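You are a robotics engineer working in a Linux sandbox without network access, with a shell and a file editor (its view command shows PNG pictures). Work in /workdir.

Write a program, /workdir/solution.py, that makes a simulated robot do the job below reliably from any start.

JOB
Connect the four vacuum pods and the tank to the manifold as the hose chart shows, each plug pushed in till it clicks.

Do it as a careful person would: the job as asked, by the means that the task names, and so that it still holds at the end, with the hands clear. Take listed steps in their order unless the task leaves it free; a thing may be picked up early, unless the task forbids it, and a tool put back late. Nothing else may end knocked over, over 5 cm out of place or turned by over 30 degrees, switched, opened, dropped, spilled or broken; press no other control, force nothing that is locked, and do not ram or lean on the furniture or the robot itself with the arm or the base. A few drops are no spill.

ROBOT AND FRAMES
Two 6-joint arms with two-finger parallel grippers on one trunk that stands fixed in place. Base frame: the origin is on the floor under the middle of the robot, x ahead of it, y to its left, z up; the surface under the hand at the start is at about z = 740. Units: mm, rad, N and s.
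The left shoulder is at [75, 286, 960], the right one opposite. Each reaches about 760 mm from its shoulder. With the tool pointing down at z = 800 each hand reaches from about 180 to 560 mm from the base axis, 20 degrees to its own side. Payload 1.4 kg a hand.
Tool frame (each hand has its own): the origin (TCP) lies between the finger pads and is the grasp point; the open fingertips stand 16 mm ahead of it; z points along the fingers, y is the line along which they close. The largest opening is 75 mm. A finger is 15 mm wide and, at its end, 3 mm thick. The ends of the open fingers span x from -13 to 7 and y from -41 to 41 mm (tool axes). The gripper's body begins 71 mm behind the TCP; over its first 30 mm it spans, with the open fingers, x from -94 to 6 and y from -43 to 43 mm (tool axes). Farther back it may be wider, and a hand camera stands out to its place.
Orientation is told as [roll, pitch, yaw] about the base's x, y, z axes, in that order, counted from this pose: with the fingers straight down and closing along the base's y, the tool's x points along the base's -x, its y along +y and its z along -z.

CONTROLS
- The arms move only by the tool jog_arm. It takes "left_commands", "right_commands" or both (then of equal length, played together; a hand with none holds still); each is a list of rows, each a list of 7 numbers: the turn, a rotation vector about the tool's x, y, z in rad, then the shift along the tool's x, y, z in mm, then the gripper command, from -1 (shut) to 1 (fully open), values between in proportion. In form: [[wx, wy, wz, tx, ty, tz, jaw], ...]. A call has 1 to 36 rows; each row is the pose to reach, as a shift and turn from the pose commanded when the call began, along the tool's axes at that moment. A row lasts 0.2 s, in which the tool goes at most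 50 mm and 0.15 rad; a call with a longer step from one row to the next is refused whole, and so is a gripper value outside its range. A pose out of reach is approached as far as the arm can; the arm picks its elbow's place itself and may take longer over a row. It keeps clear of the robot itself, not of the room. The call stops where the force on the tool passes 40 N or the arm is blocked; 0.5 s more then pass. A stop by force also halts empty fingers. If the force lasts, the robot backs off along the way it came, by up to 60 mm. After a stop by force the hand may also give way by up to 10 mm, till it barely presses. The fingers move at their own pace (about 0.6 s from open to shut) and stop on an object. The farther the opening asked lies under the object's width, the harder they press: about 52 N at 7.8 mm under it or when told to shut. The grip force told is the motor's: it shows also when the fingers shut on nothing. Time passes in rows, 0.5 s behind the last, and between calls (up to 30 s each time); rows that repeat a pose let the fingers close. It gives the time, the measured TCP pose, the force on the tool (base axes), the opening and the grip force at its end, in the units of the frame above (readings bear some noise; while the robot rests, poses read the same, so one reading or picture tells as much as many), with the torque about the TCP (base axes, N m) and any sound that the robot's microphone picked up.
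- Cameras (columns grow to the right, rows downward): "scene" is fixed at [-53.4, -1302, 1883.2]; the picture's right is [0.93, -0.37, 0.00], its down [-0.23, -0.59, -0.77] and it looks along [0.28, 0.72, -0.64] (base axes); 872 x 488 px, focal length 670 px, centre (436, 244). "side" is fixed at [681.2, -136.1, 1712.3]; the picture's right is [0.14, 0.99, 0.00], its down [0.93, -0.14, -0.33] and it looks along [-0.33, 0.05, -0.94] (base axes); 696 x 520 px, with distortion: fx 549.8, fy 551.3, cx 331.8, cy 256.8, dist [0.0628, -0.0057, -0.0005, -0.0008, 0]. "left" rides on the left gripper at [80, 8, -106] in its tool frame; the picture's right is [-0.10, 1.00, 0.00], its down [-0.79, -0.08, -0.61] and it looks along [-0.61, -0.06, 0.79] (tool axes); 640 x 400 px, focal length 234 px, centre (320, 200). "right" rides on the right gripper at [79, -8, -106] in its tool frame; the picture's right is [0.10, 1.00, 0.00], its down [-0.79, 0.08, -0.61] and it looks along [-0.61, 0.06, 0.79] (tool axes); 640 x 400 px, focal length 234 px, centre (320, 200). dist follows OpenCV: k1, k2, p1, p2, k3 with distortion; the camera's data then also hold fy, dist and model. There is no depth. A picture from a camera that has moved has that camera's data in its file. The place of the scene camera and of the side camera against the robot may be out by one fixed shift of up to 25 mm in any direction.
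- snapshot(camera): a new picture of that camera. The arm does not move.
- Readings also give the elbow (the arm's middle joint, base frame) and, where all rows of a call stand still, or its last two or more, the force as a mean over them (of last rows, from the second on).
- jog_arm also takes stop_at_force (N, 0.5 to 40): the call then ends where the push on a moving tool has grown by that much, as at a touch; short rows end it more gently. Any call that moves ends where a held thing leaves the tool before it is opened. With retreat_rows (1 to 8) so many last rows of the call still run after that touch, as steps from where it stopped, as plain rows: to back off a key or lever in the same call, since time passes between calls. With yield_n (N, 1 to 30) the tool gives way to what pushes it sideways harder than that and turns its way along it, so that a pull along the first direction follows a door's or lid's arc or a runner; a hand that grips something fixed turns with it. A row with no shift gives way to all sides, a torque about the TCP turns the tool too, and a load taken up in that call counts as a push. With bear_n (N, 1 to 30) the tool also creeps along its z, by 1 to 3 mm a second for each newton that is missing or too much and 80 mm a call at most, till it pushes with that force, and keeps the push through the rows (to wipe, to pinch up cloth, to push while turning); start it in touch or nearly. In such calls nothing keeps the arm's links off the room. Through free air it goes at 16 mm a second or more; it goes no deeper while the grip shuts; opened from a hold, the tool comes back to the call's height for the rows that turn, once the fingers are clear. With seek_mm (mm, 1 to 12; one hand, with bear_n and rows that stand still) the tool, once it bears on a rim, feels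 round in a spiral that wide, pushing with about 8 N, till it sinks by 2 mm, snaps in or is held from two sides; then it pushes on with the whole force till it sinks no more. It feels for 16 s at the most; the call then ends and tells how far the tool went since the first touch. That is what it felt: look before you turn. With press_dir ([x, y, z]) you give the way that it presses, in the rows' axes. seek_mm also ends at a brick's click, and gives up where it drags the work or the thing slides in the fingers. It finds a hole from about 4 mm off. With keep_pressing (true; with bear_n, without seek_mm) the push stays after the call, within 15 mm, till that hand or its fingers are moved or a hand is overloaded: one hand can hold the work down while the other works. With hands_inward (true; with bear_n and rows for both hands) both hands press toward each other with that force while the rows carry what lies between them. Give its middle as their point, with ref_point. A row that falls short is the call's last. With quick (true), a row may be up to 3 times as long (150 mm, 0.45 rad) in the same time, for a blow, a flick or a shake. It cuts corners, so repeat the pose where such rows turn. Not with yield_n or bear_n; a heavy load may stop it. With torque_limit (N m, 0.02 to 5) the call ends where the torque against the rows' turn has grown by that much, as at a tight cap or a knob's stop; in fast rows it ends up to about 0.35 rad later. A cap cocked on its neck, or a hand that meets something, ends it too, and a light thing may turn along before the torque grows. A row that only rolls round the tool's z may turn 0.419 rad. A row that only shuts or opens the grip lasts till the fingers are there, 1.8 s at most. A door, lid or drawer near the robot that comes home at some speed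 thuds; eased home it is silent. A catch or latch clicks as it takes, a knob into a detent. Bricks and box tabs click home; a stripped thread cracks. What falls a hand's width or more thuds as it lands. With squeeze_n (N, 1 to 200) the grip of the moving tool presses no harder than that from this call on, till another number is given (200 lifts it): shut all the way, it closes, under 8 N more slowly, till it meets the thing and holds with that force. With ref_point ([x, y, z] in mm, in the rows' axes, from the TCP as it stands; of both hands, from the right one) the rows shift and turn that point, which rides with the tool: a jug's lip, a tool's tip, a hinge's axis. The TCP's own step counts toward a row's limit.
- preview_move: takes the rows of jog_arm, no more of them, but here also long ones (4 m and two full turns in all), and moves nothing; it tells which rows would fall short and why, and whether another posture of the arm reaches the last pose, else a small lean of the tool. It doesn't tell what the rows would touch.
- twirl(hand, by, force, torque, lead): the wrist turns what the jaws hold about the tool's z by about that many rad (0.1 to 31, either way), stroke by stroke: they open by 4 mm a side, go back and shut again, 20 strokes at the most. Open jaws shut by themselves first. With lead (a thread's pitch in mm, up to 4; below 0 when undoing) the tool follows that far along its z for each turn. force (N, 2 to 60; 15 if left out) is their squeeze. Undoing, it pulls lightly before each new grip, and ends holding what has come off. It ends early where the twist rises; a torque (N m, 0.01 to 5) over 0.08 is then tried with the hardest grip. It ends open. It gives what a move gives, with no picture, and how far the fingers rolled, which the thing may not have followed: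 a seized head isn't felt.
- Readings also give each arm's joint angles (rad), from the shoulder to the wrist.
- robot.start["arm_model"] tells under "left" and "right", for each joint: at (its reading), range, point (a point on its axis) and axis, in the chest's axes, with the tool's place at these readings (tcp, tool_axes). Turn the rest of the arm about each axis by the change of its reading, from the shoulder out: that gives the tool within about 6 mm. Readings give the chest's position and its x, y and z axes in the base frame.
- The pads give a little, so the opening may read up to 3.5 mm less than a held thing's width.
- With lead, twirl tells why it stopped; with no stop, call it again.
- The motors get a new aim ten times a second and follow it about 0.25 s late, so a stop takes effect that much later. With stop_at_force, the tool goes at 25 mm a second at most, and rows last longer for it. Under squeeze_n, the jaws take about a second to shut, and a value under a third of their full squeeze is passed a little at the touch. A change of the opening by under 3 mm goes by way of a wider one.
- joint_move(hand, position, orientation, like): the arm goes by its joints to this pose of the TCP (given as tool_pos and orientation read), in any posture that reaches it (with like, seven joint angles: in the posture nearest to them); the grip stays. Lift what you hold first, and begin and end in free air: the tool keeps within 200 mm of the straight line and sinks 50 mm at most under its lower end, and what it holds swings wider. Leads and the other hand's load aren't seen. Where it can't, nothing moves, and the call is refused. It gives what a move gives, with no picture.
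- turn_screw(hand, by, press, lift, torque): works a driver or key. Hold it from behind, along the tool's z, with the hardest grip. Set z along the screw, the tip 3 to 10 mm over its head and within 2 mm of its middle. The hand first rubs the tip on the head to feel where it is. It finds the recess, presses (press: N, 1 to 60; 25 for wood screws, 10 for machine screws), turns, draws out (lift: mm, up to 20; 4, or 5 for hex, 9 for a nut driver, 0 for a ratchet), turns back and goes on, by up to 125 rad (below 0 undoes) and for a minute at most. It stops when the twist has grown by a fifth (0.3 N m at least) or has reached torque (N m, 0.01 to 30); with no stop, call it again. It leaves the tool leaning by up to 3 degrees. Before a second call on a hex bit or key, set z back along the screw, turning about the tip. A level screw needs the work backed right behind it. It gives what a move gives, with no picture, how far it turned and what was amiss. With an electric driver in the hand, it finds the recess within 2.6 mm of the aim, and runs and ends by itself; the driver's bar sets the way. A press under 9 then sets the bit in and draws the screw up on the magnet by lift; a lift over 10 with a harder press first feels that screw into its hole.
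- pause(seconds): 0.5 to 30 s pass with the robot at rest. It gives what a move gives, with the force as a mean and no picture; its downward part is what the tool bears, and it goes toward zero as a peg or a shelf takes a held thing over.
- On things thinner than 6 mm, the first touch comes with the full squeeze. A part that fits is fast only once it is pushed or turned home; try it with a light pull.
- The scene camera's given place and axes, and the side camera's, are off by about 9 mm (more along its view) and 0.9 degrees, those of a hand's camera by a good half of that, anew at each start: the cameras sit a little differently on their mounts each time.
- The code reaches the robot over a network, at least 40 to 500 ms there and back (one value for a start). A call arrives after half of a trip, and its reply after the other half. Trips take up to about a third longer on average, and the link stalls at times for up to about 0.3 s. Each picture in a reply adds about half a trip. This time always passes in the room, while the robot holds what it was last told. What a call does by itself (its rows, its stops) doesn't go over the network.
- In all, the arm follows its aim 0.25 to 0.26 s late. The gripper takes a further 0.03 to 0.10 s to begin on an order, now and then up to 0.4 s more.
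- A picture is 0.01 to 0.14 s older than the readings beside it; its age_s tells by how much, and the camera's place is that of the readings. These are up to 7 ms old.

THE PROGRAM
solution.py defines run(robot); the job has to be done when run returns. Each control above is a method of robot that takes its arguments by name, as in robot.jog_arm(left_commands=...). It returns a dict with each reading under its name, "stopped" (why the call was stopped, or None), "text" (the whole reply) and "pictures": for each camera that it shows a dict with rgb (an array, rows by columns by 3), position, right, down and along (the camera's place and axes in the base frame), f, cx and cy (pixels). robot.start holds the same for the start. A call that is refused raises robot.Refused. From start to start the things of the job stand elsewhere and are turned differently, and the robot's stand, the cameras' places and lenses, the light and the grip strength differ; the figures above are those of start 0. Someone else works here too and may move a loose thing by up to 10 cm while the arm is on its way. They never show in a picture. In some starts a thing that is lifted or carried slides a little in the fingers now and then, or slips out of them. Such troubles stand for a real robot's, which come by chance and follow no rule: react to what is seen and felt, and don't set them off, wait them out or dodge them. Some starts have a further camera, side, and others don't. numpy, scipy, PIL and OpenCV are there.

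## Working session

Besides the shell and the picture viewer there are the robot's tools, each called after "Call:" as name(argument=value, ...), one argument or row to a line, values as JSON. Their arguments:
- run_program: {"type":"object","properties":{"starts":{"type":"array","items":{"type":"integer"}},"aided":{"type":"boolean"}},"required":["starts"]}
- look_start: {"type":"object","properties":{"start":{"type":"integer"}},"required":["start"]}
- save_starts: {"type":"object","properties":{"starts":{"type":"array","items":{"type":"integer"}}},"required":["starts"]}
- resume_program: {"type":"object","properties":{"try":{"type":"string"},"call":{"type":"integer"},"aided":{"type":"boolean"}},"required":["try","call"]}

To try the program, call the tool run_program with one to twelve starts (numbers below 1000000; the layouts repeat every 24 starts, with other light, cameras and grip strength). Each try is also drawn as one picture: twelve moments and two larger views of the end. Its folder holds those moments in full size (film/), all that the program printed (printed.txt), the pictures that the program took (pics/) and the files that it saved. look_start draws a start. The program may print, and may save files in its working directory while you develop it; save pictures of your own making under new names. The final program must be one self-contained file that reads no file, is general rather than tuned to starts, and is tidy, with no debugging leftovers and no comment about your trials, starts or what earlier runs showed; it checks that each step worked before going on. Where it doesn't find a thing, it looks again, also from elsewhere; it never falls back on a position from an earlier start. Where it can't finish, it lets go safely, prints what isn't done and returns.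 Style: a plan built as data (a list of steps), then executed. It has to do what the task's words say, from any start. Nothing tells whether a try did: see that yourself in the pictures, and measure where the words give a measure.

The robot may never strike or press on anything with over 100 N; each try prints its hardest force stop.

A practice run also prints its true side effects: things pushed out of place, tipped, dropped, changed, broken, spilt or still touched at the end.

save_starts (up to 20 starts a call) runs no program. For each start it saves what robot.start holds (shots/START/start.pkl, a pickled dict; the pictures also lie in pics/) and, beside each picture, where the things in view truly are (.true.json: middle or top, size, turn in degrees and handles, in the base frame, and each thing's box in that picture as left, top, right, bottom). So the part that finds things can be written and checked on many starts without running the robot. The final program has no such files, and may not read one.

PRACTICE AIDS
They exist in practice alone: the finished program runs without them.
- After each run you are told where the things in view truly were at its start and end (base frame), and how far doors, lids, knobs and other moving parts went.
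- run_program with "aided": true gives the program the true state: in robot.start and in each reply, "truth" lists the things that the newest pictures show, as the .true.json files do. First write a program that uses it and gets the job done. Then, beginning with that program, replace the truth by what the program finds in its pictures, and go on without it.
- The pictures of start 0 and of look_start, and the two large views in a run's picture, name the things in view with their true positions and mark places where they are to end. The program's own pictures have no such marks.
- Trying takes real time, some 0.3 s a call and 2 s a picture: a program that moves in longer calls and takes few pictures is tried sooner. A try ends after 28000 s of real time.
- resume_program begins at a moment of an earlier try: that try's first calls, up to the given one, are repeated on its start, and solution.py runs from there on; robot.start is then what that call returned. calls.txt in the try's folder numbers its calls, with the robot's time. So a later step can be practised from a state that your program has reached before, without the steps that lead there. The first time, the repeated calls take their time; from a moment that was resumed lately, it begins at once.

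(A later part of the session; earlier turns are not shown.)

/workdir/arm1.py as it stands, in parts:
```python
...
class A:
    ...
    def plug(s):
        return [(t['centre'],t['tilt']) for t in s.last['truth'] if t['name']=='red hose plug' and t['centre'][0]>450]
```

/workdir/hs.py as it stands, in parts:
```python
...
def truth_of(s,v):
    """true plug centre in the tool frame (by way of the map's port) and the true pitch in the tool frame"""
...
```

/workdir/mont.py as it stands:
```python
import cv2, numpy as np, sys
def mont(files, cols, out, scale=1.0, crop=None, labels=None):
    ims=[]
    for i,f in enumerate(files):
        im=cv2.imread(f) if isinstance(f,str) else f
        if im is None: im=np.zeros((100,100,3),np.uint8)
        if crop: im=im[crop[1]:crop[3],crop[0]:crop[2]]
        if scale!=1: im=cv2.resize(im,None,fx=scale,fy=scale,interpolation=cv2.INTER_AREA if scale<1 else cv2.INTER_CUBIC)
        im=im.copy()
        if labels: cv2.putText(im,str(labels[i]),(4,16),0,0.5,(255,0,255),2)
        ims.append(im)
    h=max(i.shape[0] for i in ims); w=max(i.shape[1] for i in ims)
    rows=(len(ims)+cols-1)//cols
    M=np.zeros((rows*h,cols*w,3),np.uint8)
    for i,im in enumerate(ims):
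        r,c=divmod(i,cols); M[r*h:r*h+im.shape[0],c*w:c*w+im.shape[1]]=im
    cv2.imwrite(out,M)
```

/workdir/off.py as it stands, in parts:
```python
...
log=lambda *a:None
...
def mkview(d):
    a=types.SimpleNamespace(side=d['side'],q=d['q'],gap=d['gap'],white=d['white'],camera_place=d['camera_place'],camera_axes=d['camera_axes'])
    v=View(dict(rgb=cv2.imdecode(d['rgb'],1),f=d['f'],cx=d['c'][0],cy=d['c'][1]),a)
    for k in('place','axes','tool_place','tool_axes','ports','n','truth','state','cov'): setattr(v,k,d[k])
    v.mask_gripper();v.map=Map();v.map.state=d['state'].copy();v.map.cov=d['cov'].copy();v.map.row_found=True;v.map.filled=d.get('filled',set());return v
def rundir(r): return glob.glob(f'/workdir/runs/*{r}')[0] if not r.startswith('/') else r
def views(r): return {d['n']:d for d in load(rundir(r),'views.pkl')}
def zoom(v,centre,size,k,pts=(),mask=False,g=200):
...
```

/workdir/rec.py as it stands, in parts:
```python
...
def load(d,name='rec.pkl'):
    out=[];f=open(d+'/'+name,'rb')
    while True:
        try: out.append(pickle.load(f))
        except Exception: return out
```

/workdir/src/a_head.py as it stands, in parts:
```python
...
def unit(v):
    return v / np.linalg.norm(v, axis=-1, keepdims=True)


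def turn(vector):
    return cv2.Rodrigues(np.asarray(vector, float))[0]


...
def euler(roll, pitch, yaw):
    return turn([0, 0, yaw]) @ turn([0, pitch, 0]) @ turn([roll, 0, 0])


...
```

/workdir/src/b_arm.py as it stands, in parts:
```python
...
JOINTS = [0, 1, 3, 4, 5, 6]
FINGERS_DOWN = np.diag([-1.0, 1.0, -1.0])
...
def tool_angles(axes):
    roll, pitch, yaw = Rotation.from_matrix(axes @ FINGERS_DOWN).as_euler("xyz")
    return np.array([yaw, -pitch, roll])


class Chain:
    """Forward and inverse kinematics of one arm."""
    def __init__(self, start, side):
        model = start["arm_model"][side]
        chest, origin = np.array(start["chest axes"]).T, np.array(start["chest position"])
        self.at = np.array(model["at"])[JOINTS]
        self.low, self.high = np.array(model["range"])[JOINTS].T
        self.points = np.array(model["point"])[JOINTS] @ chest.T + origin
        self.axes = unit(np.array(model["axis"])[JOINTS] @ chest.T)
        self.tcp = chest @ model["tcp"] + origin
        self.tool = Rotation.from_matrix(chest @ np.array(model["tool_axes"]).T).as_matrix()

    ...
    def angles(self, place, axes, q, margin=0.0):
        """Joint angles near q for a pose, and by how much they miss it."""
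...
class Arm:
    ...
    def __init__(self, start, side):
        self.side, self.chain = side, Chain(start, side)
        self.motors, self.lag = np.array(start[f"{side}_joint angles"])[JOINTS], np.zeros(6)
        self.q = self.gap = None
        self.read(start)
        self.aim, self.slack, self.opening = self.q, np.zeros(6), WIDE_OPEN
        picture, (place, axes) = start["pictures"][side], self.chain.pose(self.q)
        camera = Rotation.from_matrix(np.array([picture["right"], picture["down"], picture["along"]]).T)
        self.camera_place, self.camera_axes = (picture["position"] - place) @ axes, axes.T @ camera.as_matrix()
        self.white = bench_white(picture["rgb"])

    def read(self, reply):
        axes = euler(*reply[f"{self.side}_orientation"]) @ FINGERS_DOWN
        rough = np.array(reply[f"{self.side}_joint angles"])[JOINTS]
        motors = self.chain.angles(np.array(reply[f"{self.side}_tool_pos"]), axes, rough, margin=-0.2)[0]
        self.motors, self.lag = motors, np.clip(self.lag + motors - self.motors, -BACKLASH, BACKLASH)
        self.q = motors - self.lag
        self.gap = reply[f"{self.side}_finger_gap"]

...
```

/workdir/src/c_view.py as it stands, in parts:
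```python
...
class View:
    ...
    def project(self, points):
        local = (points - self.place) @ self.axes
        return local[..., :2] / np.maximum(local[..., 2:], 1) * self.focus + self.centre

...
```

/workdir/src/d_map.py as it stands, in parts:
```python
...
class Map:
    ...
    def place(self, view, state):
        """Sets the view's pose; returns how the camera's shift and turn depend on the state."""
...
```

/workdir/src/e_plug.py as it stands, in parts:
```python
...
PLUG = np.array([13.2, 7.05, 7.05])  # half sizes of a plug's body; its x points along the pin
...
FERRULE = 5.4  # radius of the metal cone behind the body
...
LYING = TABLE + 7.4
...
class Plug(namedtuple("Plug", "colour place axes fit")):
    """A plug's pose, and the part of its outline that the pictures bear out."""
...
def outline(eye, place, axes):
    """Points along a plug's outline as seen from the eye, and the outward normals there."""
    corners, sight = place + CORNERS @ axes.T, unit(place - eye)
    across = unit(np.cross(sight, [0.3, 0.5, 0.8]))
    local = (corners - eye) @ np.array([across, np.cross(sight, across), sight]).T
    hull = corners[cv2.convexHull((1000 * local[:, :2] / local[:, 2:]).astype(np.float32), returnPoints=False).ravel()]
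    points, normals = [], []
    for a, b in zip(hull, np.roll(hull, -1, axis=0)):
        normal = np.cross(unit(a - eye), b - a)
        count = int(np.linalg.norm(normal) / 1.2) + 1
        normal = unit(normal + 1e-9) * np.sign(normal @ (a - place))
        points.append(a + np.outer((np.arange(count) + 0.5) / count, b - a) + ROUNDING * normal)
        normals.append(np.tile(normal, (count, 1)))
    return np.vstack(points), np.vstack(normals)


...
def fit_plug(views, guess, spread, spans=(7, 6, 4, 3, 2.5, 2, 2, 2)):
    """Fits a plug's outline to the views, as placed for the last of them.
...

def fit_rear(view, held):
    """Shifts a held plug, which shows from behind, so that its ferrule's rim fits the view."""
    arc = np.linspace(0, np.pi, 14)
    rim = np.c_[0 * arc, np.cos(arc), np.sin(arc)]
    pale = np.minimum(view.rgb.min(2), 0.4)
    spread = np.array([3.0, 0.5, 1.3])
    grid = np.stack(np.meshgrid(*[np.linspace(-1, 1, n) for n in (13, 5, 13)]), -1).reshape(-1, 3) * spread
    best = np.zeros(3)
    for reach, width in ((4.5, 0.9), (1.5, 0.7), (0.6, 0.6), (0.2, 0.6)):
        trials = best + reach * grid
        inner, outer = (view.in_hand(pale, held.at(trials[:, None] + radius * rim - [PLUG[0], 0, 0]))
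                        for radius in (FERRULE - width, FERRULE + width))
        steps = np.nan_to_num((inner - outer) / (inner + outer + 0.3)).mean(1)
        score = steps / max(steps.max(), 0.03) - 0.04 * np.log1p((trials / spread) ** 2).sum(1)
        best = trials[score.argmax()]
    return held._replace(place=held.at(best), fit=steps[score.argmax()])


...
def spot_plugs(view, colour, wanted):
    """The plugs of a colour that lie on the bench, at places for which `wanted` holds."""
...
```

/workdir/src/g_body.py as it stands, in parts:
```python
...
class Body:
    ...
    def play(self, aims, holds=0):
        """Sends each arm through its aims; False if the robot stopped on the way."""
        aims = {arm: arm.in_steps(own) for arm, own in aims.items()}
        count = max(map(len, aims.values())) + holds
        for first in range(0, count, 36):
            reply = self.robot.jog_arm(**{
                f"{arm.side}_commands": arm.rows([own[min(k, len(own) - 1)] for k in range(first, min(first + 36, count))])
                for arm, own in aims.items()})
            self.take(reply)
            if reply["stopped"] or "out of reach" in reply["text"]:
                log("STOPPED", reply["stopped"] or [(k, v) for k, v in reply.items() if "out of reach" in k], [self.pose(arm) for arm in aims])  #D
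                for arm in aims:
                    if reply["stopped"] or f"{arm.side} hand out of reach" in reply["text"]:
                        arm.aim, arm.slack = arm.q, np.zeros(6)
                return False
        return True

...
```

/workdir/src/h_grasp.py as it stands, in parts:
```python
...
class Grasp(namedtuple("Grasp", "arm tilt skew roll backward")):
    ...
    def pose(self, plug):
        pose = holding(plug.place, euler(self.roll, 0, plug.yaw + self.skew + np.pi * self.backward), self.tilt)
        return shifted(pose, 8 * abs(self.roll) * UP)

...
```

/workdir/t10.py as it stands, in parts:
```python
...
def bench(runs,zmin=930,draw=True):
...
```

```bash
cd /workdir && sed -n '/^97 154/,/^104 /p' runs/023_start1/log.txt | cut -c1-120 | tail -8; sed -n '/^353 592/,/^360 /p' runs/023_start10/log.txt | cut -c1-120 | tail -8; cat > aq.py <<'E'
"""aq.py 023/1 left a b: motor angles and commanded steps per call"""
from off import *
R=load(rundir(sys.argv[1].replace('/','_start')));side=sys.argv[2];st=R[0][2];ch=Chain(st,side)
arm=None;aim=None
def motors(r): return ch.angles(np.array(r[side+'_tool_pos']),euler(*r[side+'_orientation'])@FINGERS_DOWN,np.array(r[side+'_joint angles'])[JOINTS],margin=-.2)[0]
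P,A=ch.pose(motors(st));pa=pq=None
for i,(name,kw,r) in enumerate(R):
    rows=kw.get(side+'_commands')
    if name=='joint_move' and kw['hand']==side: P,A=np.array(kw['position']),euler(*kw['orientation'])@FINGERS_DOWN
    if rows:
        w=np.array(rows[-1]);P,A=P+A@w[3:6],A@turn(w[:3])
        if r['stopped']: P,A=ch.pose(motors(r))
    if (rows or name=='joint_move') and int(sys.argv[3])<=i<=int(sys.argv[4]):
        q=motors(r);a=ch.angles(P,A,q,margin=-.5)[0]
        if pa is not None: print(i,len(rows or ''),'daim',(1000*(a-pa)).round().astype(int),'dq',(1000*(q-pq)).round().astype(int),'aim-q',(1000*(a-q)).round().astype(int),r['stopped'] or '')
        pa,pq=a,q
E
python aq.py 023/1 left 93 103;python aq.py 023/1 left 118 126
```

```text
97 154 slit True 6 [421.7  68.6 771.0] red [-4.3 -0.2 15.2] yaw 180.0 pitch 37.1 fit 0.42 [-41.3   3.6  -1.8] REL -40 5 
98 156 near 22 [ 1.2 -0.7  0.9] REL -21 -1 4 t92
99 157 near 13 [-1.3 -0.3  0.9] REL -14 0 2 t92
100 158 near 6 [ 1.2 -2.4  0.8] REL -5 -2 0 t92
101 159 near -4 [-4.3  1.7 -2.0] REL -1 1 -5 t91
102 163 push [ 0.3  1.9 -4.8]  REL -1 2 -8 t90
103 167 push [ 1.0  2.7 -6.8]  REL -1 2 -10 t89
104 168 MISS [('left', array([360.2,  68.0, 779.1,   0.0,   0.7,   0.0]), array([12.1, -3.4,  6.7]))]
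426 706 near 13 [-1.6 -0.8 -0.1] REL -13 -1 4 t92
427 707 near 6 [ 0.6 -0.3 -0.6] REL -4 0 2 t92
428 708 near -4 [-3.6  0.5 -0.5] REL 2 0 0 t91
429 712 HEARD snap
429 712 push [7.2 2.8 2.2] snap REL 9 0 0 t91
431 715 RESULT POD 1 True True
431 715 resync left [ -2.0   5.7 -18.0  46.9  -5.7 -11.0]
434 718 END [] 17
95 4 daim [  71  227 -100  -97   47   81] dq [ 74 226 -96 -99  26  59] aim-q [  1  -1  -3 -13  12   9] 
96 3 daim [-33  12 -28  18 -18 -27] dq [-33  11 -27   0   1  -8] aim-q [  1   0  -4   6  -7 -10] 
98 3 daim [-34  20 -71  34 -21 -44] dq [-35  18 -68  23 -21 -50] aim-q [ 2  2 -7 17 -7 -5] 
99 2 daim [-18  25 -28   4  -9 -12] dq [-16  19 -23   5 -11 -12] aim-q [  0   8 -11  16  -5  -4] 
100 2 daim [-16  24 -25 -21  -5 -14] dq [-13  28 -37   5   0  -4] aim-q [ -4   4   1 -10 -11 -14] 
101 2 daim [-23  22 -18 -14 -15 -29] dq [-26  19 -13   0 -32 -29] aim-q [ -1   6  -5 -23   6 -14] 
102 15 daim [ -6   6 -10   2  -3  -5] dq [ -2  12 -17  18  -7 -23] aim-q [ -5   0   3 -40  10   3] 
103 14 daim [ -6   6 -10   2  -3  -5] dq [-11   5  -1  -4 -21  -6] aim-q [  0   2  -6 -33  28   3] 
120 3 daim [-30  16 -22 -13 -22 -28] dq [-27  15 -24  -7   0  -8] aim-q [ -2   3   1 -18 -11 -12] 
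122 3 daim [-35  11 -63  42 -20 -44] dq [-35  10 -57  13 -23 -46] aim-q [-2  4 -5 11 -7 -9] 
123 2 daim [-19  24 -30   7  -5 -15] dq [-20  27 -36  16  -7 -19] aim-q [ 0  1  1  3 -6 -6] 
124 2 daim [-13  15 -14 -29  -6 -11] dq [-11  12  -9 -20  -2  -9] aim-q [-1  3 -4 -6 -9 -8] 
125 2 daim [-21  28 -35  20 -13 -20] dq [-20  26 -37  21 -17 -16] aim-q [ -2   6  -3  -7  -6 -13] 
126 15 daim [ -6   6 -10   2  -3  -5] dq [ -5  13 -16 -10  10 -22] aim-q [ -3  -1   4   5 -19   3] 
```

```bash
cd /workdir && cat > t15.py <<'E'
"""along/up errors of the high, low and in-hand estimates; saves cases"""
from hs import *
import pickle
def P(l,last=False):
    m=re.findall(r'(\w+) \[([^\]]*)\] yaw (\S+) pitch (\S+) fit (\S+)',l)[-1 if last else 0]
    return Plug(m[0],np.array(m[1].split(),float),euler(0,-np.radians(float(m[3])),np.radians(float(m[2]))),float(m[4]))
def cases(pat):
  C=[]
  for d in sorted(glob.glob(f'/workdir/runs/{pat}*')):
    V=views(d);c={}
    for l in open(d+'/log.txt'):
        w=l.split()
        if len(w)<4: continue
        if w[2]=='MOVE': c=dict(run=d.split('start')[1],port=' '.join(l.split('MOVE ')[1].split(' right')[0].split(' left')[0].split()[1:]))
        if w[2] in('high','low') and w[3]!='None': c[w[2]]=P(l);c['v'+w[2]]=V[int(w[0])]
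        if w[2]=='grip': c['vgrip']=V[int(w[0])];c['grip']=P(l,True)
        if w[2]=='regrip': c['vre']=V[int(w[0])]
        if w[2]=='slit' and 'vslit' not in c:
            c['vslit']=V[int(w[0])];c['slit']=P(l);v=mkview(c['vslit']);t=truth_of(dict(prior=c['low'],port=c['port']),v)
            if t:
                g=c.get('vre',c['vgrip']);c['true']=g['tool_place']+g['tool_axes']@t[0];c['tpitch']=t[1];C.append(c)
  return C
if __name__=='__main__':
  C=cases(sys.argv[1]);pickle.dump(C,open('cases.pkl','wb'));R=[]
  for c in C:
    g=c['vgrip'];A=euler(0,0,tool_angles(g['tool_axes'])[0]);r=c.get('vre',g)
    E=[((p-c['true'])@A)[[0,2]] for p in(c['high'].place,c['low'].place,g['tool_place']+g['tool_axes']@c['grip'].place,r['tool_place']+r['tool_axes']@c['slit'].place)]
    R.append(np.ravel(E))
    if np.abs(E).max()>5: print(c['run'],g['n'],c['low'].colour,'RE' if 'vre' in c else '','fits %.2f %.2f'%(c['high'].fit,c['low'].fit),np.ravel(E).round(1),'z %.1f'%c['true'][2])
  R=np.array(R);print(len(R),'high low grip slit (along up)\n',np.median(R,0),'\n',R.std(0),'\n',1.48*np.median(np.abs(R-np.median(R,0)),0))
E
python t15.py 023
```

```text
0 197 black  fits 0.71 0.64 [ 5.70 -7.10  3.40 -4.70  0.60 -7.40  1.20 -1.40] z 754.8
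0 256 yellow  fits 0.81 0.83 [ 6.00 -5.50  0.00 -0.30  0.50  0.10  0.70 -0.00] z 753.8
1 23 green  fits 0.74 0.64 [ 4.00 -1.40  5.70 -2.20  4.50 -1.60  2.20 -1.20] z 748.4
1 46 green  fits 0.75 0.71 [ 7.70 -3.40  5.60 -1.20  3.20 -1.10  1.70 -0.60] z 750.8
1 139 black RE fits 0.59 0.63 [ 4.20 -0.90  0.90  0.60 -2.10  0.80 -6.30  0.60] z 748.5
1 166 black RE fits 0.72 0.67 [12.60 -3.40 10.60 -1.60  4.80 -0.20 -2.60 -0.60] z 750.9
1 352 yellow  fits 0.85 0.85 [ 6.20 -3.40  0.40  0.10  0.60  0.40  0.60  0.20] z 752.0
10 72 red RE fits 0.78 0.78 [-2.20 -1.50 -2.30 -2.10 -7.90 -1.50 -1.70 -0.20] z 748.9
10 161 blue  fits 0.72 0.58 [12.10 -5.00 14.10 -8.40 11.70 -3.30 10.20 -3.30] z 752.4
10 211 blue  fits 0.72 0.68 [ 3.40 -1.90  5.30 -4.20  4.80 -1.40  3.50 -1.10] z 749.1
10 289 black RE fits 0.58 0.63 [ 5.30 -2.00  2.00  1.10 -1.20 -0.10 -2.30  0.10] z 749.9
10 348 yellow  fits 0.73 0.76 [ 7.70 -5.80  1.50 -0.90  1.60 -0.80  1.10 -0.30] z 753.4
14 93 black  fits 0.52 0.56 [-14.80  -0.60 -14.90  -1.40  -6.40   1.30  -6.40   1.10] z 748.8
17 92 red  fits 0.81 0.79 [ 7.40 -3.30  3.80 -0.80  2.20 -0.60  1.50 -0.20] z 750.9
17 174 black  fits 0.50 0.46 [13.70 -0.00 15.20 -2.20 12.30 -2.50  4.60 -1.00] z 747.6
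17 285 yellow  fits 0.79 0.77 [ 6.70 -5.40  0.30 -0.40  1.00 -0.40  0.60 -0.20] z 753.8
20 46 red  fits 0.84 0.79 [ 7.40 -3.20  1.80  0.60  0.40  0.20  0.20  0.10] z 751.4
20 183 green RE fits 0.58 0.48 [14.00  0.10  9.50  6.10 -6.50  2.30 -4.10  1.40] z 747.7
3 46 green  fits 0.78 0.71 [ 6.10 -4.50  5.50 -3.10  3.20 -1.20  2.10 -0.70] z 751.7
3 92 blue RE fits 0.60 0.53 [14.90 -1.50 11.60  3.40 -5.90  1.60 -5.10  1.00] z 749.1
3 119 red RE fits 0.83 0.80 [ 5.30 -2.90  1.20  0.30  1.50 -9.10  2.20 -1.10] z 750.6
3 282 yellow  fits 0.85 0.83 [ 3.30 -7.00 -2.90 -2.40 -2.30 -0.30 -3.00 -0.10] z 755.2
5 46 green  fits 0.81 0.77 [ 7.10 -3.70  5.70 -2.20  3.90 -1.60  2.20 -1.00] z 751.0
5 93 red RE fits 0.68 0.54 [10.20  0.40  7.10  5.00 -1.90 -0.20 -2.40  0.20] z 747.1
5 146 black RE fits 0.66 0.62 [11.30 -6.40  7.50 -2.00 -1.60  0.00 -1.50  0.10] z 753.6
5 378 blue  fits 0.80 0.78 [ 3.80 -5.00 -0.30 -1.40  0.60 -0.70 -0.20 -0.40] z 752.5
5 407 yellow RE fits 0.78 0.78 [ 9.90 -6.50  8.50 -5.90 -4.60 -4.40 -3.50 -8.00] z 753.8
72 high low grip slit (along up)
 [ 2.50 -1.14  1.50 -0.94  0.03 -0.57 -0.70 -0.25] 
 [4.71 2.17 4.23 1.96 3.22 1.65 2.49 1.15] 
 [3.96 1.88 2.66 1.15 2.01 0.86 2.00 0.71]
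```

```bash
cd /workdir && cat > t16.py <<'E'
from t15 import *
C=pickle.load(open('cases.pkl','rb'));ims=[];lab=[]
want=[tuple(a.split(':')) for a in sys.argv[1:]]
for c in C:
    if (c['run'],str(c['vgrip']['n'])) in want:
        for k in('high','low'):
            v=mkview(c['v'+k]);p=c[k];t=p._replace(place=c['true'])
            im=zoom(v,v.project(t.place),(48,56),4,[(v.project(outline(v.place,p.place,p.axes)[0]),(255,0,255)),(v.project(outline(v.place,t.place,t.axes)[0])[::2],(0,255,255))])
            ims.append(im[::-1,::-1].copy());lab.append(f"{c['run']}:{v.n}")
mont(ims,8,'v/a.png',labels=lab)
E
python t16.py 3:92 5:93 20:183 17:174 14:93 1:166 10:161 5:146 0:197 10:72 5:407 1:23
```

```text
(no output)
```

View /workdir/v/a.png

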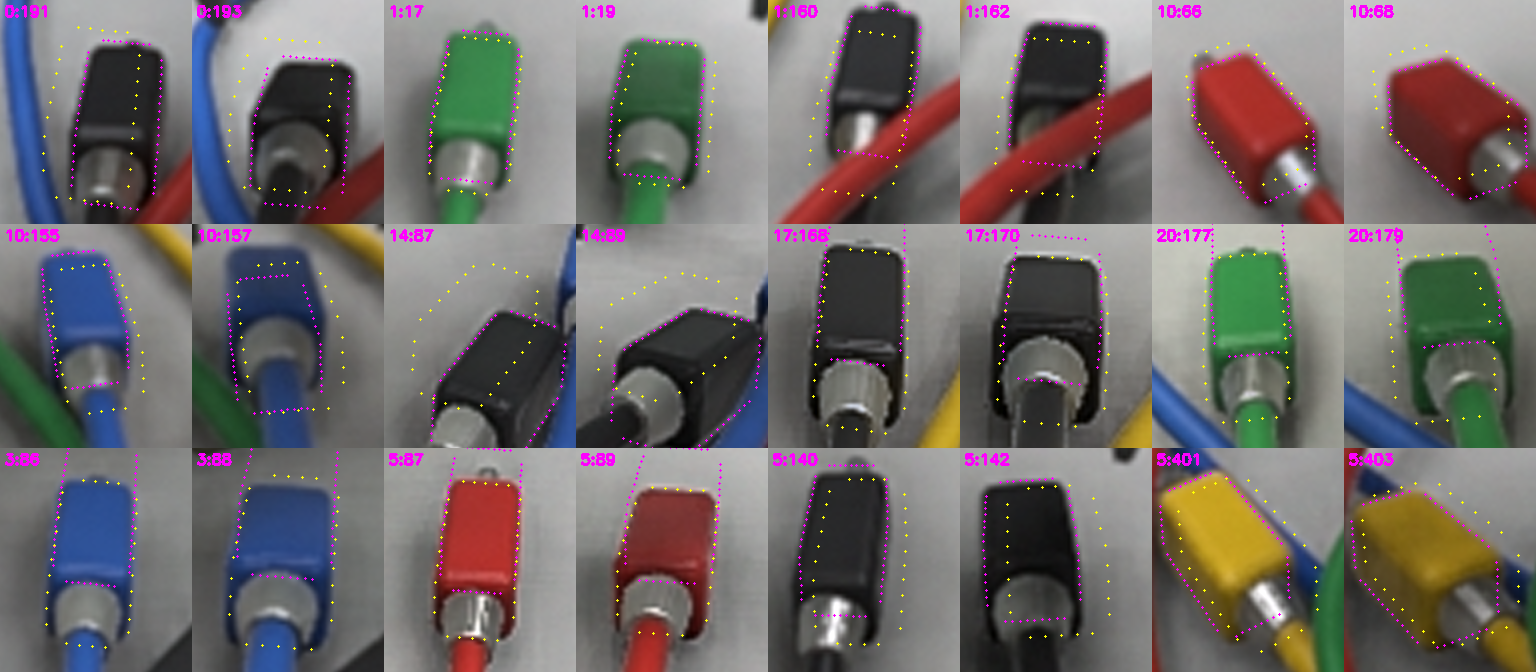

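```bash
cd /workdir && cat >> edit.py <<'E'
def sub(f,a,b):
    s=open(f).read();assert s.count(a)==1,(f,a,s.count(a));open(f,'w').write(s.replace(a,b))
def between(f,a,b,new):
    s=open(f).read();i=s.index(a);j=s.index(b,i+1) if b else len(s);open(f,'w').write(s[:i]+new+s[j:])
E
python - <<'E'
from edit import *
f='src/e_plug.py'
sub(f,'''    return np.vstack(points), np.vstack(normals)
''','''    points, normals = np.vstack(points), np.vstack(normals)
    rear = place - PLUG[0] * axes[:, 0]
    behind, aside, above = (eye - rear) @ axes
    if behind > 0:
        return points, normals
    # Seen from behind, the ferrule hides a part of the outline, and its rim takes that part's place.
    ferrule = rear - np.outer([0, 4, 8, 12], axes[:, 0])
    free = np.linalg.norm(np.cross(points[:, None] - ferrule, sight), axis=2).min(1) > FERRULE + 0.5
    arc = np.arctan2(above, aside) + np.linspace(-1, 1, 10)
    radial = np.c_[0 * arc, np.cos(arc), np.sin(arc)] @ axes.T
    inward = unit(np.cross(np.cross(axes[:, 0], radial), sight))
    return np.vstack([points[free], rear + FERRULE * radial]), np.vstack([normals[free], -inward * np.sign(inward @ axes[:, 0])[:, None]])
''')
sub(f,'''def fit_rear(''','''def fit_lying(high, low, plug):
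    """Fits a plug to two views. Its hose or another one may hold it a little off the bench."""
    sight = (high.place - plug.place) / (high.place - plug.place)[2]
    fits = [fit_plug([high, low], plug._replace(place=plug.place + height * sight), [10, 10, 4, 0.2, 0.04, 0.2]) for height in (0, 6, 12)]
    return max(fits, key=lambda fit: fit.fit - 0.005 * abs(fit.place[2] - LYING))


def fit_rear(''')
E
cat > t17.py <<'E'
from t15 import *
C=pickle.load(open('cases.pkl','rb'));R=[]
for c in C:
    g=c['vgrip'];A=euler(0,0,tool_angles(g['tool_axes'])[0]);h,l=mkview(c['vhigh']),mkview(c['vlow'])
    ps=spot_plugs(h,c['low'].colour,lambda p:np.linalg.norm(p-c['true'])<50)
    if not ps: print(c['run'],g['n'],'none');continue
    p=min(ps,key=lambda p:np.linalg.norm(p.place-c['true']));q=fit_lying(h,l,p)
    pit=np.degrees(np.arcsin(q.axes[2,0]))-(np.degrees(tool_angles(g['tool_axes'])[1])-c['tpitch'])
    E=np.r_[np.ravel([((x.place-c['true'])@A)[[0,2]] for x in(p,q)]),pit,p.fit,q.fit];R.append(E)
    if np.abs(E[2:5]).max()>4.5: print(c['run'],g['n'],c['low'].colour,E.round(2),'z %.1f'%c['true'][2])
R=np.array(R);print(len(R),'high low pitch fits\n',np.median(R,0),'\n',R.std(0),'\n',1.48*np.median(np.abs(R-np.median(R,0)),0),R.min(0)[-2:])
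E
python t17.py
```

```text
1 46 green [ 7.17 -3.67  5.89 -1.65  2.85  0.92  0.87] z 750.8
1 166 black [10.58 -2.90  8.08 -1.47  0.32  0.71  0.67] z 750.9
10 211 blue [ 3.37 -1.92  4.55 -2.86  0.07  0.72  0.85] z 749.1
10 266 black [-3.27  1.93 -5.41  1.72  0.98  0.63  0.81] z 745.8
14 93 black [-14.75  -0.58 -16.62  -0.48  -2.33   0.52   0.68] z 748.8
20 23 red [-0.82  0.98 -4.67  2.43  0.60  0.97  0.93] z 746.4
20 246 black [ 1.03  0.07  2.39 -2.13  5.04  0.73  0.73] z 748.0
3 46 green [ 5.20 -4.50  5.97 -4.02  4.45  0.90  0.85] z 751.7
5 46 green [ 6.21 -3.62  5.74 -2.58  1.54  0.93  0.90] z 751.0
5 407 yellow [ 9.92 -6.81  8.87 -6.30 -1.08  0.92  0.92] z 753.8
72 high low pitch fits
 [ 2.38 -1.38  0.69 -0.55  0.96  0.82  0.90] 
 [4.46 2.17 3.43 1.60 1.24 0.12 0.09] 
 [3.29 2.04 2.18 1.41 0.95 0.14 0.07] [0.50 0.66]
```

```bash
cd /workdir && ls && wc -l src/*.py
```

```text
__pycache__
aq.py
arm1.py
build.py
calls.py
cases.pkl
dbg.py
devlib.py
edit.py
ex.py
exp
hs.py
hv.py
lay.py
lg.py
mont.py
off.py
old
pf.py
pics
pq.py
pv.py
rec.py
runs
shots
sm.py
solution.py
src
start0
t1.py
t10.py
t11.py
t12.py
t13.py
t14.py
t15.py
t16.py
t17.py
t2.py
t3.py
t4.py
t5.py
t6.py
t7.py
t8.py
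t9.py
tp.py
v
vis0.py
z.py
   40 src/a_head.py
  126 src/b_arm.py
  168 src/c_view.py
  186 src/d_map.py
  230 src/e_plug.py
   29 src/f_chart.py
   89 src/g_body.py
   78 src/h_grasp.py
  127 src/i_bench.py
  299 src/j_job.py
 1372 total
```

```bash
cd /workdir && cat src/a_head.py src/b_arm.py src/c_view.py
```

```text
"""Connects the vacuum pods and the tank to the manifold as the hose chart shows.

Units are mm, rad and N, in the robot's base frame unless a name says otherwise.
"""
from collections import Counter, namedtuple
from itertools import islice, product

import cv2
import numpy as np
from scipy.spatial.transform import Rotation

SIDES = {"right": -1, "left": 1}
UP = np.array([0.0, 0.0, 1.0])
TABLE = 740.0


def unit(v):
    return v / np.linalg.norm(v, axis=-1, keepdims=True)


def turn(vector):
    return cv2.Rodrigues(np.asarray(vector, float))[0]


def turn_of(matrix):
    return cv2.Rodrigues(np.ascontiguousarray(matrix))[0].ravel()


def euler(roll, pitch, yaw):
    return turn([0, 0, yaw]) @ turn([0, pitch, 0]) @ turn([roll, 0, 0])


def wrap(angle):
    return (angle + np.pi) % (2 * np.pi) - np.pi


def heading(yaw):
    return np.array([np.cos(yaw), np.sin(yaw), 0.0])


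# ---------------------------------------------------------------- arms

JOINTS = [0, 1, 3, 4, 5, 6]
FINGERS_DOWN = np.diag([-1.0, 1.0, -1.0])
PLAY = np.array([0.8, 4, 2, 10, 8, 8]) * 1e-3  # dead band of each joint's friction
BACKLASH = np.array([2.7, 1.3, 0.25, 0.45, 1.5, 0]) * 1e-3  # by which each link trails its motor
STILL = np.array([0.3, 0.4, 0.4, 1, 1, 3]) * 1e-3  # turns too small to be worth crossing it
GIVE = np.array([4, 4, 4, 85, 85, 85]) * 1e-3  # rad per N m that each joint yields
SAG = 0.05  # no free joint rests farther than this from its aim
WIDE_OPEN = 75.0


def tool_axes(yaw, tilt, roll=0.0):
    """Axes of a tool whose fingers lean by `tilt` from straight down toward `yaw`."""
    return euler(roll, -tilt, yaw) @ FINGERS_DOWN


def tool_angles(axes):
    roll, pitch, yaw = Rotation.from_matrix(axes @ FINGERS_DOWN).as_euler("xyz")
    return np.array([yaw, -pitch, roll])


class Chain:
    """Forward and inverse kinematics of one arm."""

    def __init__(self, start, side):
        model = start["arm_model"][side]
        chest, origin = np.array(start["chest axes"]).T, np.array(start["chest position"])
        self.at = np.array(model["at"])[JOINTS]
        self.low, self.high = np.array(model["range"])[JOINTS].T
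        self.points = np.array(model["point"])[JOINTS] @ chest.T + origin
        self.axes = unit(np.array(model["axis"])[JOINTS] @ chest.T)
        self.tcp = chest @ model["tcp"] + origin
        self.tool = Rotation.from_matrix(chest @ np.array(model["tool_axes"]).T).as_matrix()

    def solve(self, q):
        """The tool's place, axes and Jacobian at joint angles q."""
        rot, shift, axes, points = np.eye(3), np.zeros(3), [], []
        for axis, point, angle in zip(self.axes, self.points, q - self.at):
            axes.append(rot @ axis)
            points.append(rot @ point + shift)
            rot = rot @ turn(axis * angle)
            shift = points[-1] - rot @ point
        place, axes = rot @ self.tcp + shift, np.array(axes)
        return place, rot @ self.tool, np.vstack([np.cross(axes, place - points).T, axes.T])

    def pose(self, q):
        return self.solve(q)[:2]

    def angles(self, place, axes, q, margin=0.0):
        """Joint angles near q for a pose, and by how much they miss it."""
        scale = np.repeat([1.0, 200.0], 3)
        for _ in range(30):
            here, here_axes, jacobian = self.solve(q)
            error = scale * np.r_[place - here, turn_of(axes @ here_axes.T)]
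            if np.abs(error).max() < 0.01:
                break
            jacobian = jacobian * scale[:, None]
            step = np.linalg.solve(jacobian.T @ jacobian + 25 * np.eye(6), jacobian.T @ error)
            q = np.clip(q + step * min(1, 0.4 / np.abs(step).max()), self.low + margin, self.high - margin)
        return q, np.linalg.norm(error)

    def reaches(self, pose):
        """Whether the pose lies well inside the arm's range, elbow up."""
        axes = tool_axes(*pose[3:])
        wrist = pose[:3] - 200 * axes[:, 2] - self.points[0]
        swing = np.arctan2(wrist[1], wrist[0])
        if abs(swing) > 1.75 or abs(swing - pose[3]) > 2.5:
            return False
        guess = np.array([swing, 0.5, 1.8, 0.6, 1.57, np.clip(swing - pose[3], -2, 2)])
        return self.angles(pose[:3], axes, guess, margin=np.array([0.1, 0.1, 0.2, 0.06, 0.2, 0.1]))[1] < 1


class Arm:
    """One arm: what it reads, what it was last told, and where its camera is said to sit."""

    def __init__(self, start, side):
        self.side, self.chain = side, Chain(start, side)
        self.motors, self.lag = np.array(start[f"{side}_joint angles"])[JOINTS], np.zeros(6)
        self.q = self.gap = None
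        self.read(start)
        self.aim, self.slack, self.opening = self.q, np.zeros(6), WIDE_OPEN
        picture, (place, axes) = start["pictures"][side], self.chain.pose(self.q)
        camera = Rotation.from_matrix(np.array([picture["right"], picture["down"], picture["along"]]).T)
        self.camera_place, self.camera_axes = (picture["position"] - place) @ axes, axes.T @ camera.as_matrix()
        self.white = bench_white(picture["rgb"])

    def read(self, reply):
        axes = euler(*reply[f"{self.side}_orientation"]) @ FINGERS_DOWN
        rough = np.array(reply[f"{self.side}_joint angles"])[JOINTS]
        motors = self.chain.angles(np.array(reply[f"{self.side}_tool_pos"]), axes, rough, margin=-0.2)[0]
        self.motors, self.lag = motors, np.clip(self.lag + motors - self.motors, -BACKLASH, BACKLASH)
        self.q = motors - self.lag
        self.gap = reply[f"{self.side}_finger_gap"]

    def lead(self, postures):
        """The aims that bring the links through these postures in spite of sag, friction and backlash."""
        aims, q, aim, slack, lag = [], self.q, self.aim, self.slack, self.lag
        for posture in postures:
            sense = np.sign(posture - q) * (np.abs(posture - q) > STILL)
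            way, take_up = (posture - q) * np.abs(sense), (BACKLASH * sense - lag) * np.abs(sense)
            step = way + take_up + 0.8 * (PLAY * sense - slack) * np.abs(sense)
            q, aim, slack, lag = q + way, aim + step, np.clip(slack + step, -PLAY, PLAY), lag + take_up
            self.motors = np.where(np.abs(q - postures[-1]) > 0.012, q, self.motors)
            aims.append(aim)
        return aims

    def in_steps(self, aims):
        """The aims, with others put between where one row would be too long."""
        steps = []
        for last, aim in zip([self.aim] + aims, aims):
            (a, a_axes), (b, b_axes) = self.chain.pose(last), self.chain.pose(aim)
            count = int(max(np.linalg.norm(b - a) / 48, np.linalg.norm(turn_of(b_axes @ a_axes.T)) / 0.142)) + 1
            steps += [last + (aim - last) * (k + 1) / count for k in range(count)]
        return steps

    def rows(self, aims):
        """The rows of one jog_arm call for these aims, which count as told from now on."""
        origin, origin_axes = self.chain.pose(self.aim)
        rows = []
        for aim in aims:
            place, axes = self.chain.pose(aim)
            row = np.r_[turn_of(origin_axes.T @ axes), (place - origin) @ origin_axes, 2 * self.opening / WIDE_OPEN - 1]
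            rows.append(row.tolist())
            self.aim, self.slack = aim, np.clip(self.slack + aim - self.aim, -PLAY, PLAY)
        return rows
# ---------------------------------------------------------------- pictures

HUES = {"red": 2, "yellow": 50, "green": 133, "blue": 219}
COLOURS = [*HUES, "black"]
FINGERTIP = np.array([6.5, 1.55, 15.5])  # rear corner of a fingertip, y counted from its pad
FINGER = np.array([(x, y, z) for xs, ys, z in (((-5, 6.5), (1.2, 3.5), 15.5), ((-33, 6.5), (1.2, 12), -20),
                                               ((-66, 6.5), (1.2, 24), -45), ((-90, 6.5), (1.2, 30), -68))
                   for x in xs for y in ys], float)
PALM = np.array([(x, y, z) for x in (-94, 8) for y in (-62, 62) for z in (-68, -125)], float)


def sample(image, pixels):
    """Image values at sub-pixel places; NaN outside the picture."""
    grid = pixels.reshape(-1, pixels.shape[-2], 2).astype(np.float32)
    values = cv2.remap(np.ascontiguousarray(image), grid, None, cv2.INTER_LINEAR, borderMode=cv2.BORDER_CONSTANT, borderValue=[np.nan] * 4)
    return values.reshape(pixels.shape[:-1] + image.shape[2:])


def bench_white(rgb):
    """The colour of the bare bench in a picture that looks down on it."""
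    pixels = rgb[:160:3, ::3].reshape(-1, 3).astype(np.float32)
    return np.median(pixels[pixels.min(1) >= np.median(pixels.min(1))], axis=0)


class View:
    """A hand camera's picture, scaled so that the bench is white, and where it was taken."""

    def __init__(self, picture, arm):
        self.arm, self.q, self.gap = arm, arm.q, arm.gap
        self.rgb = picture["rgb"].astype(np.float32) / arm.white
        self.hue, self.saturation, self.value = cv2.split(cv2.cvtColor(self.rgb, cv2.COLOR_RGB2HSV))
        self.chroma = self.saturation * self.value
        self.focus = picture["f"]
        self.centre = np.array([picture["cx"], picture["cy"]]) - 0.5
        self.place = self.axes = self.tool_place = self.tool_axes = self.blind = None
        self.inks, self.shares, self.ports = {}, {}, []

    @property
    def eye(self):
        """The camera's place in the tool's frame."""
        return (self.place - self.tool_place) @ self.tool_axes

    def project(self, points):
        local = (points - self.place) @ self.axes
        return local[..., :2] / np.maximum(local[..., 2:], 1) * self.focus + self.centre

    def rays(self, pixels):
        flat = (pixels - self.centre) / self.focus
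        return np.concatenate([flat, np.ones_like(flat[..., :1])], -1) @ self.axes.T

    def on_plane(self, pixels, point, normal):
        """Where the pixels' rays meet a plane; NaN where they don't."""
        rays = self.rays(pixels)
        reach = ((point - self.place) @ normal) / (rays @ normal + 1e-12)
        return self.place + rays * np.where(reach > 0, reach, np.nan)[..., None]

    def at(self, image, points):
        """Image values where the points show; NaN behind the gripper."""
        pixels = self.project(points)
        values = sample(image, pixels)
        values[~(sample(self.blind, pixels) < 0.5)] = np.nan
        return values

    def in_hand(self, image, points):
        """Image values at points given in the tool's frame."""
        return sample(image, self.project(self.tool_place + points @ self.tool_axes.T))

    def fingertips(self):
        return self.tool_place + ((FINGERTIP + [0, self.gap / 2, 0]) * [[1, -1, 1], [1, 1, 1]]) @ self.tool_axes.T

    def mask_gripper(self):
        """Marks the pixels that the hand itself covers."""
        self.blind = np.zeros(self.value.shape, np.float32)
        fingers = [(FINGER + [0, self.gap / 2, 0]) * [1, side, 1] for side in (-1, 1)]
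        for part in [f[k:k + 8] for f in fingers for k in (0, 4, 8)] + [PALM]:
            pixels = self.project(self.tool_place + part @ self.tool_axes.T)
            cv2.fillConvexPoly(self.blind, cv2.convexHull(pixels.round().astype(np.int32)), 1)
        self.blind = cv2.dilate(self.blind, np.ones((3, 3)))
        self.blind[[0, -1]] = self.blind[:, [0, -1]] = 1

    def ink(self, colour):
        """How strongly each pixel has this hose colour: 0 on the bench, about 0.4 on a plug."""
        if colour not in self.inks:
            if colour == "black":
                wide = cv2.copyMakeBorder(cv2.blur(self.value, (5, 5)), *[30] * 4, cv2.BORDER_REPLICATE)
                ground = cv2.morphologyEx(wide, cv2.MORPH_CLOSE, np.ones((55, 55)))[30:-30, 30:-30]
                shade = self.value / np.clip(ground, 0.1, 1.1)
                self.inks[colour] = 0.6 * np.clip(1 - shade, 0, 1) * (self.chroma < 0.1) * (ground > 0.5)
            else:
                self.inks[colour] = self.chroma * (np.abs((self.hue - HUES[colour] + 180) % 360 - 180) < 18)
        return self.inks[colour]

    def share(self, colour):
        """How much of each pixel a thing of this hose colour fills, from 0 to 1."""
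        if colour not in self.shares:
            ink = self.ink(colour)
            if colour == "black":
                self.shares[colour] = np.clip(4 * ink - 0.36, 0, 1)
            else:
                full = cv2.dilate(ink * (self.saturation > (0.42 if colour == "green" else 0.52)), np.ones((5, 5)))
                self.shares[colour] = np.clip(ink / np.maximum(full, 0.01), 0, 1) * (full > 0.12)
        return self.shares[colour]


def find_fingertips(views):
    """Pixels of the open fingers' tips, from pictures in which only the background differs."""
    view, value = views[-1], np.max([np.minimum(view.value, 0.9) for view in views], axis=0)
    solid = cv2.morphologyEx((value < 0.5).astype(np.uint8), cv2.MORPH_OPEN, np.ones((9, 9)))
    found = []
    for u, v in view.project(view.fingertips()).astype(int):
        rows, columns = np.nonzero(solid[v - 25:v + 50, u - 35:u + 35])
        if not len(rows):
            return None
        u, v = int(columns[rows == rows.min()].mean()) + u - 35, rows.min() + v - 25
        patch = value[v - 22:v + 1, u - 14:u + 15]
        ground, finger = 0.85 * np.percentile(patch, 70), 1.2 * np.percentile(patch, 2)
        cover = np.clip((ground - patch) / max(ground - finger, 0.1), 0, 1)
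        width = cover.sum(1)
        above = np.nonzero(width < 2)[0]
        if not len(above) or above[-1] > 19:
            return None
        k = above[-1]
        across = cover[k + 1:k + 3].sum(0)
        found.append([u - 14 + across @ np.arange(29) / across.sum(), v - 22 + k + (2 - width[k]) / (width[k + 1] - width[k])])
    return np.array(found)


def find_holes(view, face, normal, scales):
    """Pixels of the dark holes in brass nuts on the plane of the fixtures' faces."""
    red = cv2.GaussianBlur(view.rgb[..., 0], (0, 0), 1.2)
    rows, columns = np.nonzero((red == cv2.erode(red, np.ones((5, 5)))) & (red < 0.65) & (view.blind == 0))
    points = view.on_plane(np.c_[columns, rows].astype(float), face, normal)
    points = points[(np.abs(points[:, 2] - face[2]) < 90) & (np.linalg.norm(points - view.place, axis=1) < 620)]
    if not len(points):
        return np.zeros((0, 2))
    across = np.cross(UP, normal)
    angles = np.arange(12) * np.pi / 6
    circle = np.outer(np.cos(angles), across) + np.outer(np.sin(angles), UP)
    disc = np.vstack([radius * circle for radius in np.arange(0.5, 5.6, 0.5)])
    area = np.linalg.norm(disc, axis=1)

    def around(image, middles, radius):
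        """Values on a ring; those across it stand in for any that a finger hides."""
        values = view.at(image, middles[:, None] + radius * circle)
        return np.nan_to_num(np.where(np.isnan(values), np.roll(values, 6, axis=1), values))

    holes = []
    for scale in scales:
        near = points[around(red, points, 7 * scale).min(1) > sample(red, view.project(points)[None])[0]]
        for _ in range(5):
            if len(near):
                level = view.at(red, near[:, None] + scale * disc)
                weight = np.clip(np.percentile(level, 55, axis=1)[:, None] - level, 0, None) * area + 1e-9
                near = (near + scale * (weight @ disc) / weight.sum(1)[:, None])[np.isfinite(weight).all(1)]
        if not len(near):
            continue
        ring, core = around(view.rgb, near, 7 * scale), around(view.rgb[..., 0], near, 1.2 * scale).mean(1)
        brass = (ring[..., 0] - ring[..., 2]) / np.maximum(ring[..., 0], 0.2)
        golden = np.abs(np.median(ring[..., 1] / np.maximum(ring[..., 0], 0.01), axis=1) - 0.82) < 0.13
        score = np.minimum(np.percentile(brass, 15, axis=1), 1 - core / np.maximum(np.percentile(ring[..., 0], 15, axis=1), 0.1))
        holes += [(s, p) for s, p in zip(score[golden], view.project(near[golden])) if s > 0.2]
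    kept = []
    for _, pixel in sorted(holes, key=lambda hole: -hole[0]):
        if all(np.linalg.norm(pixel - other) > 6 for other in kept):
            kept.append(pixel)
    return np.array(kept).reshape(-1, 2)
```

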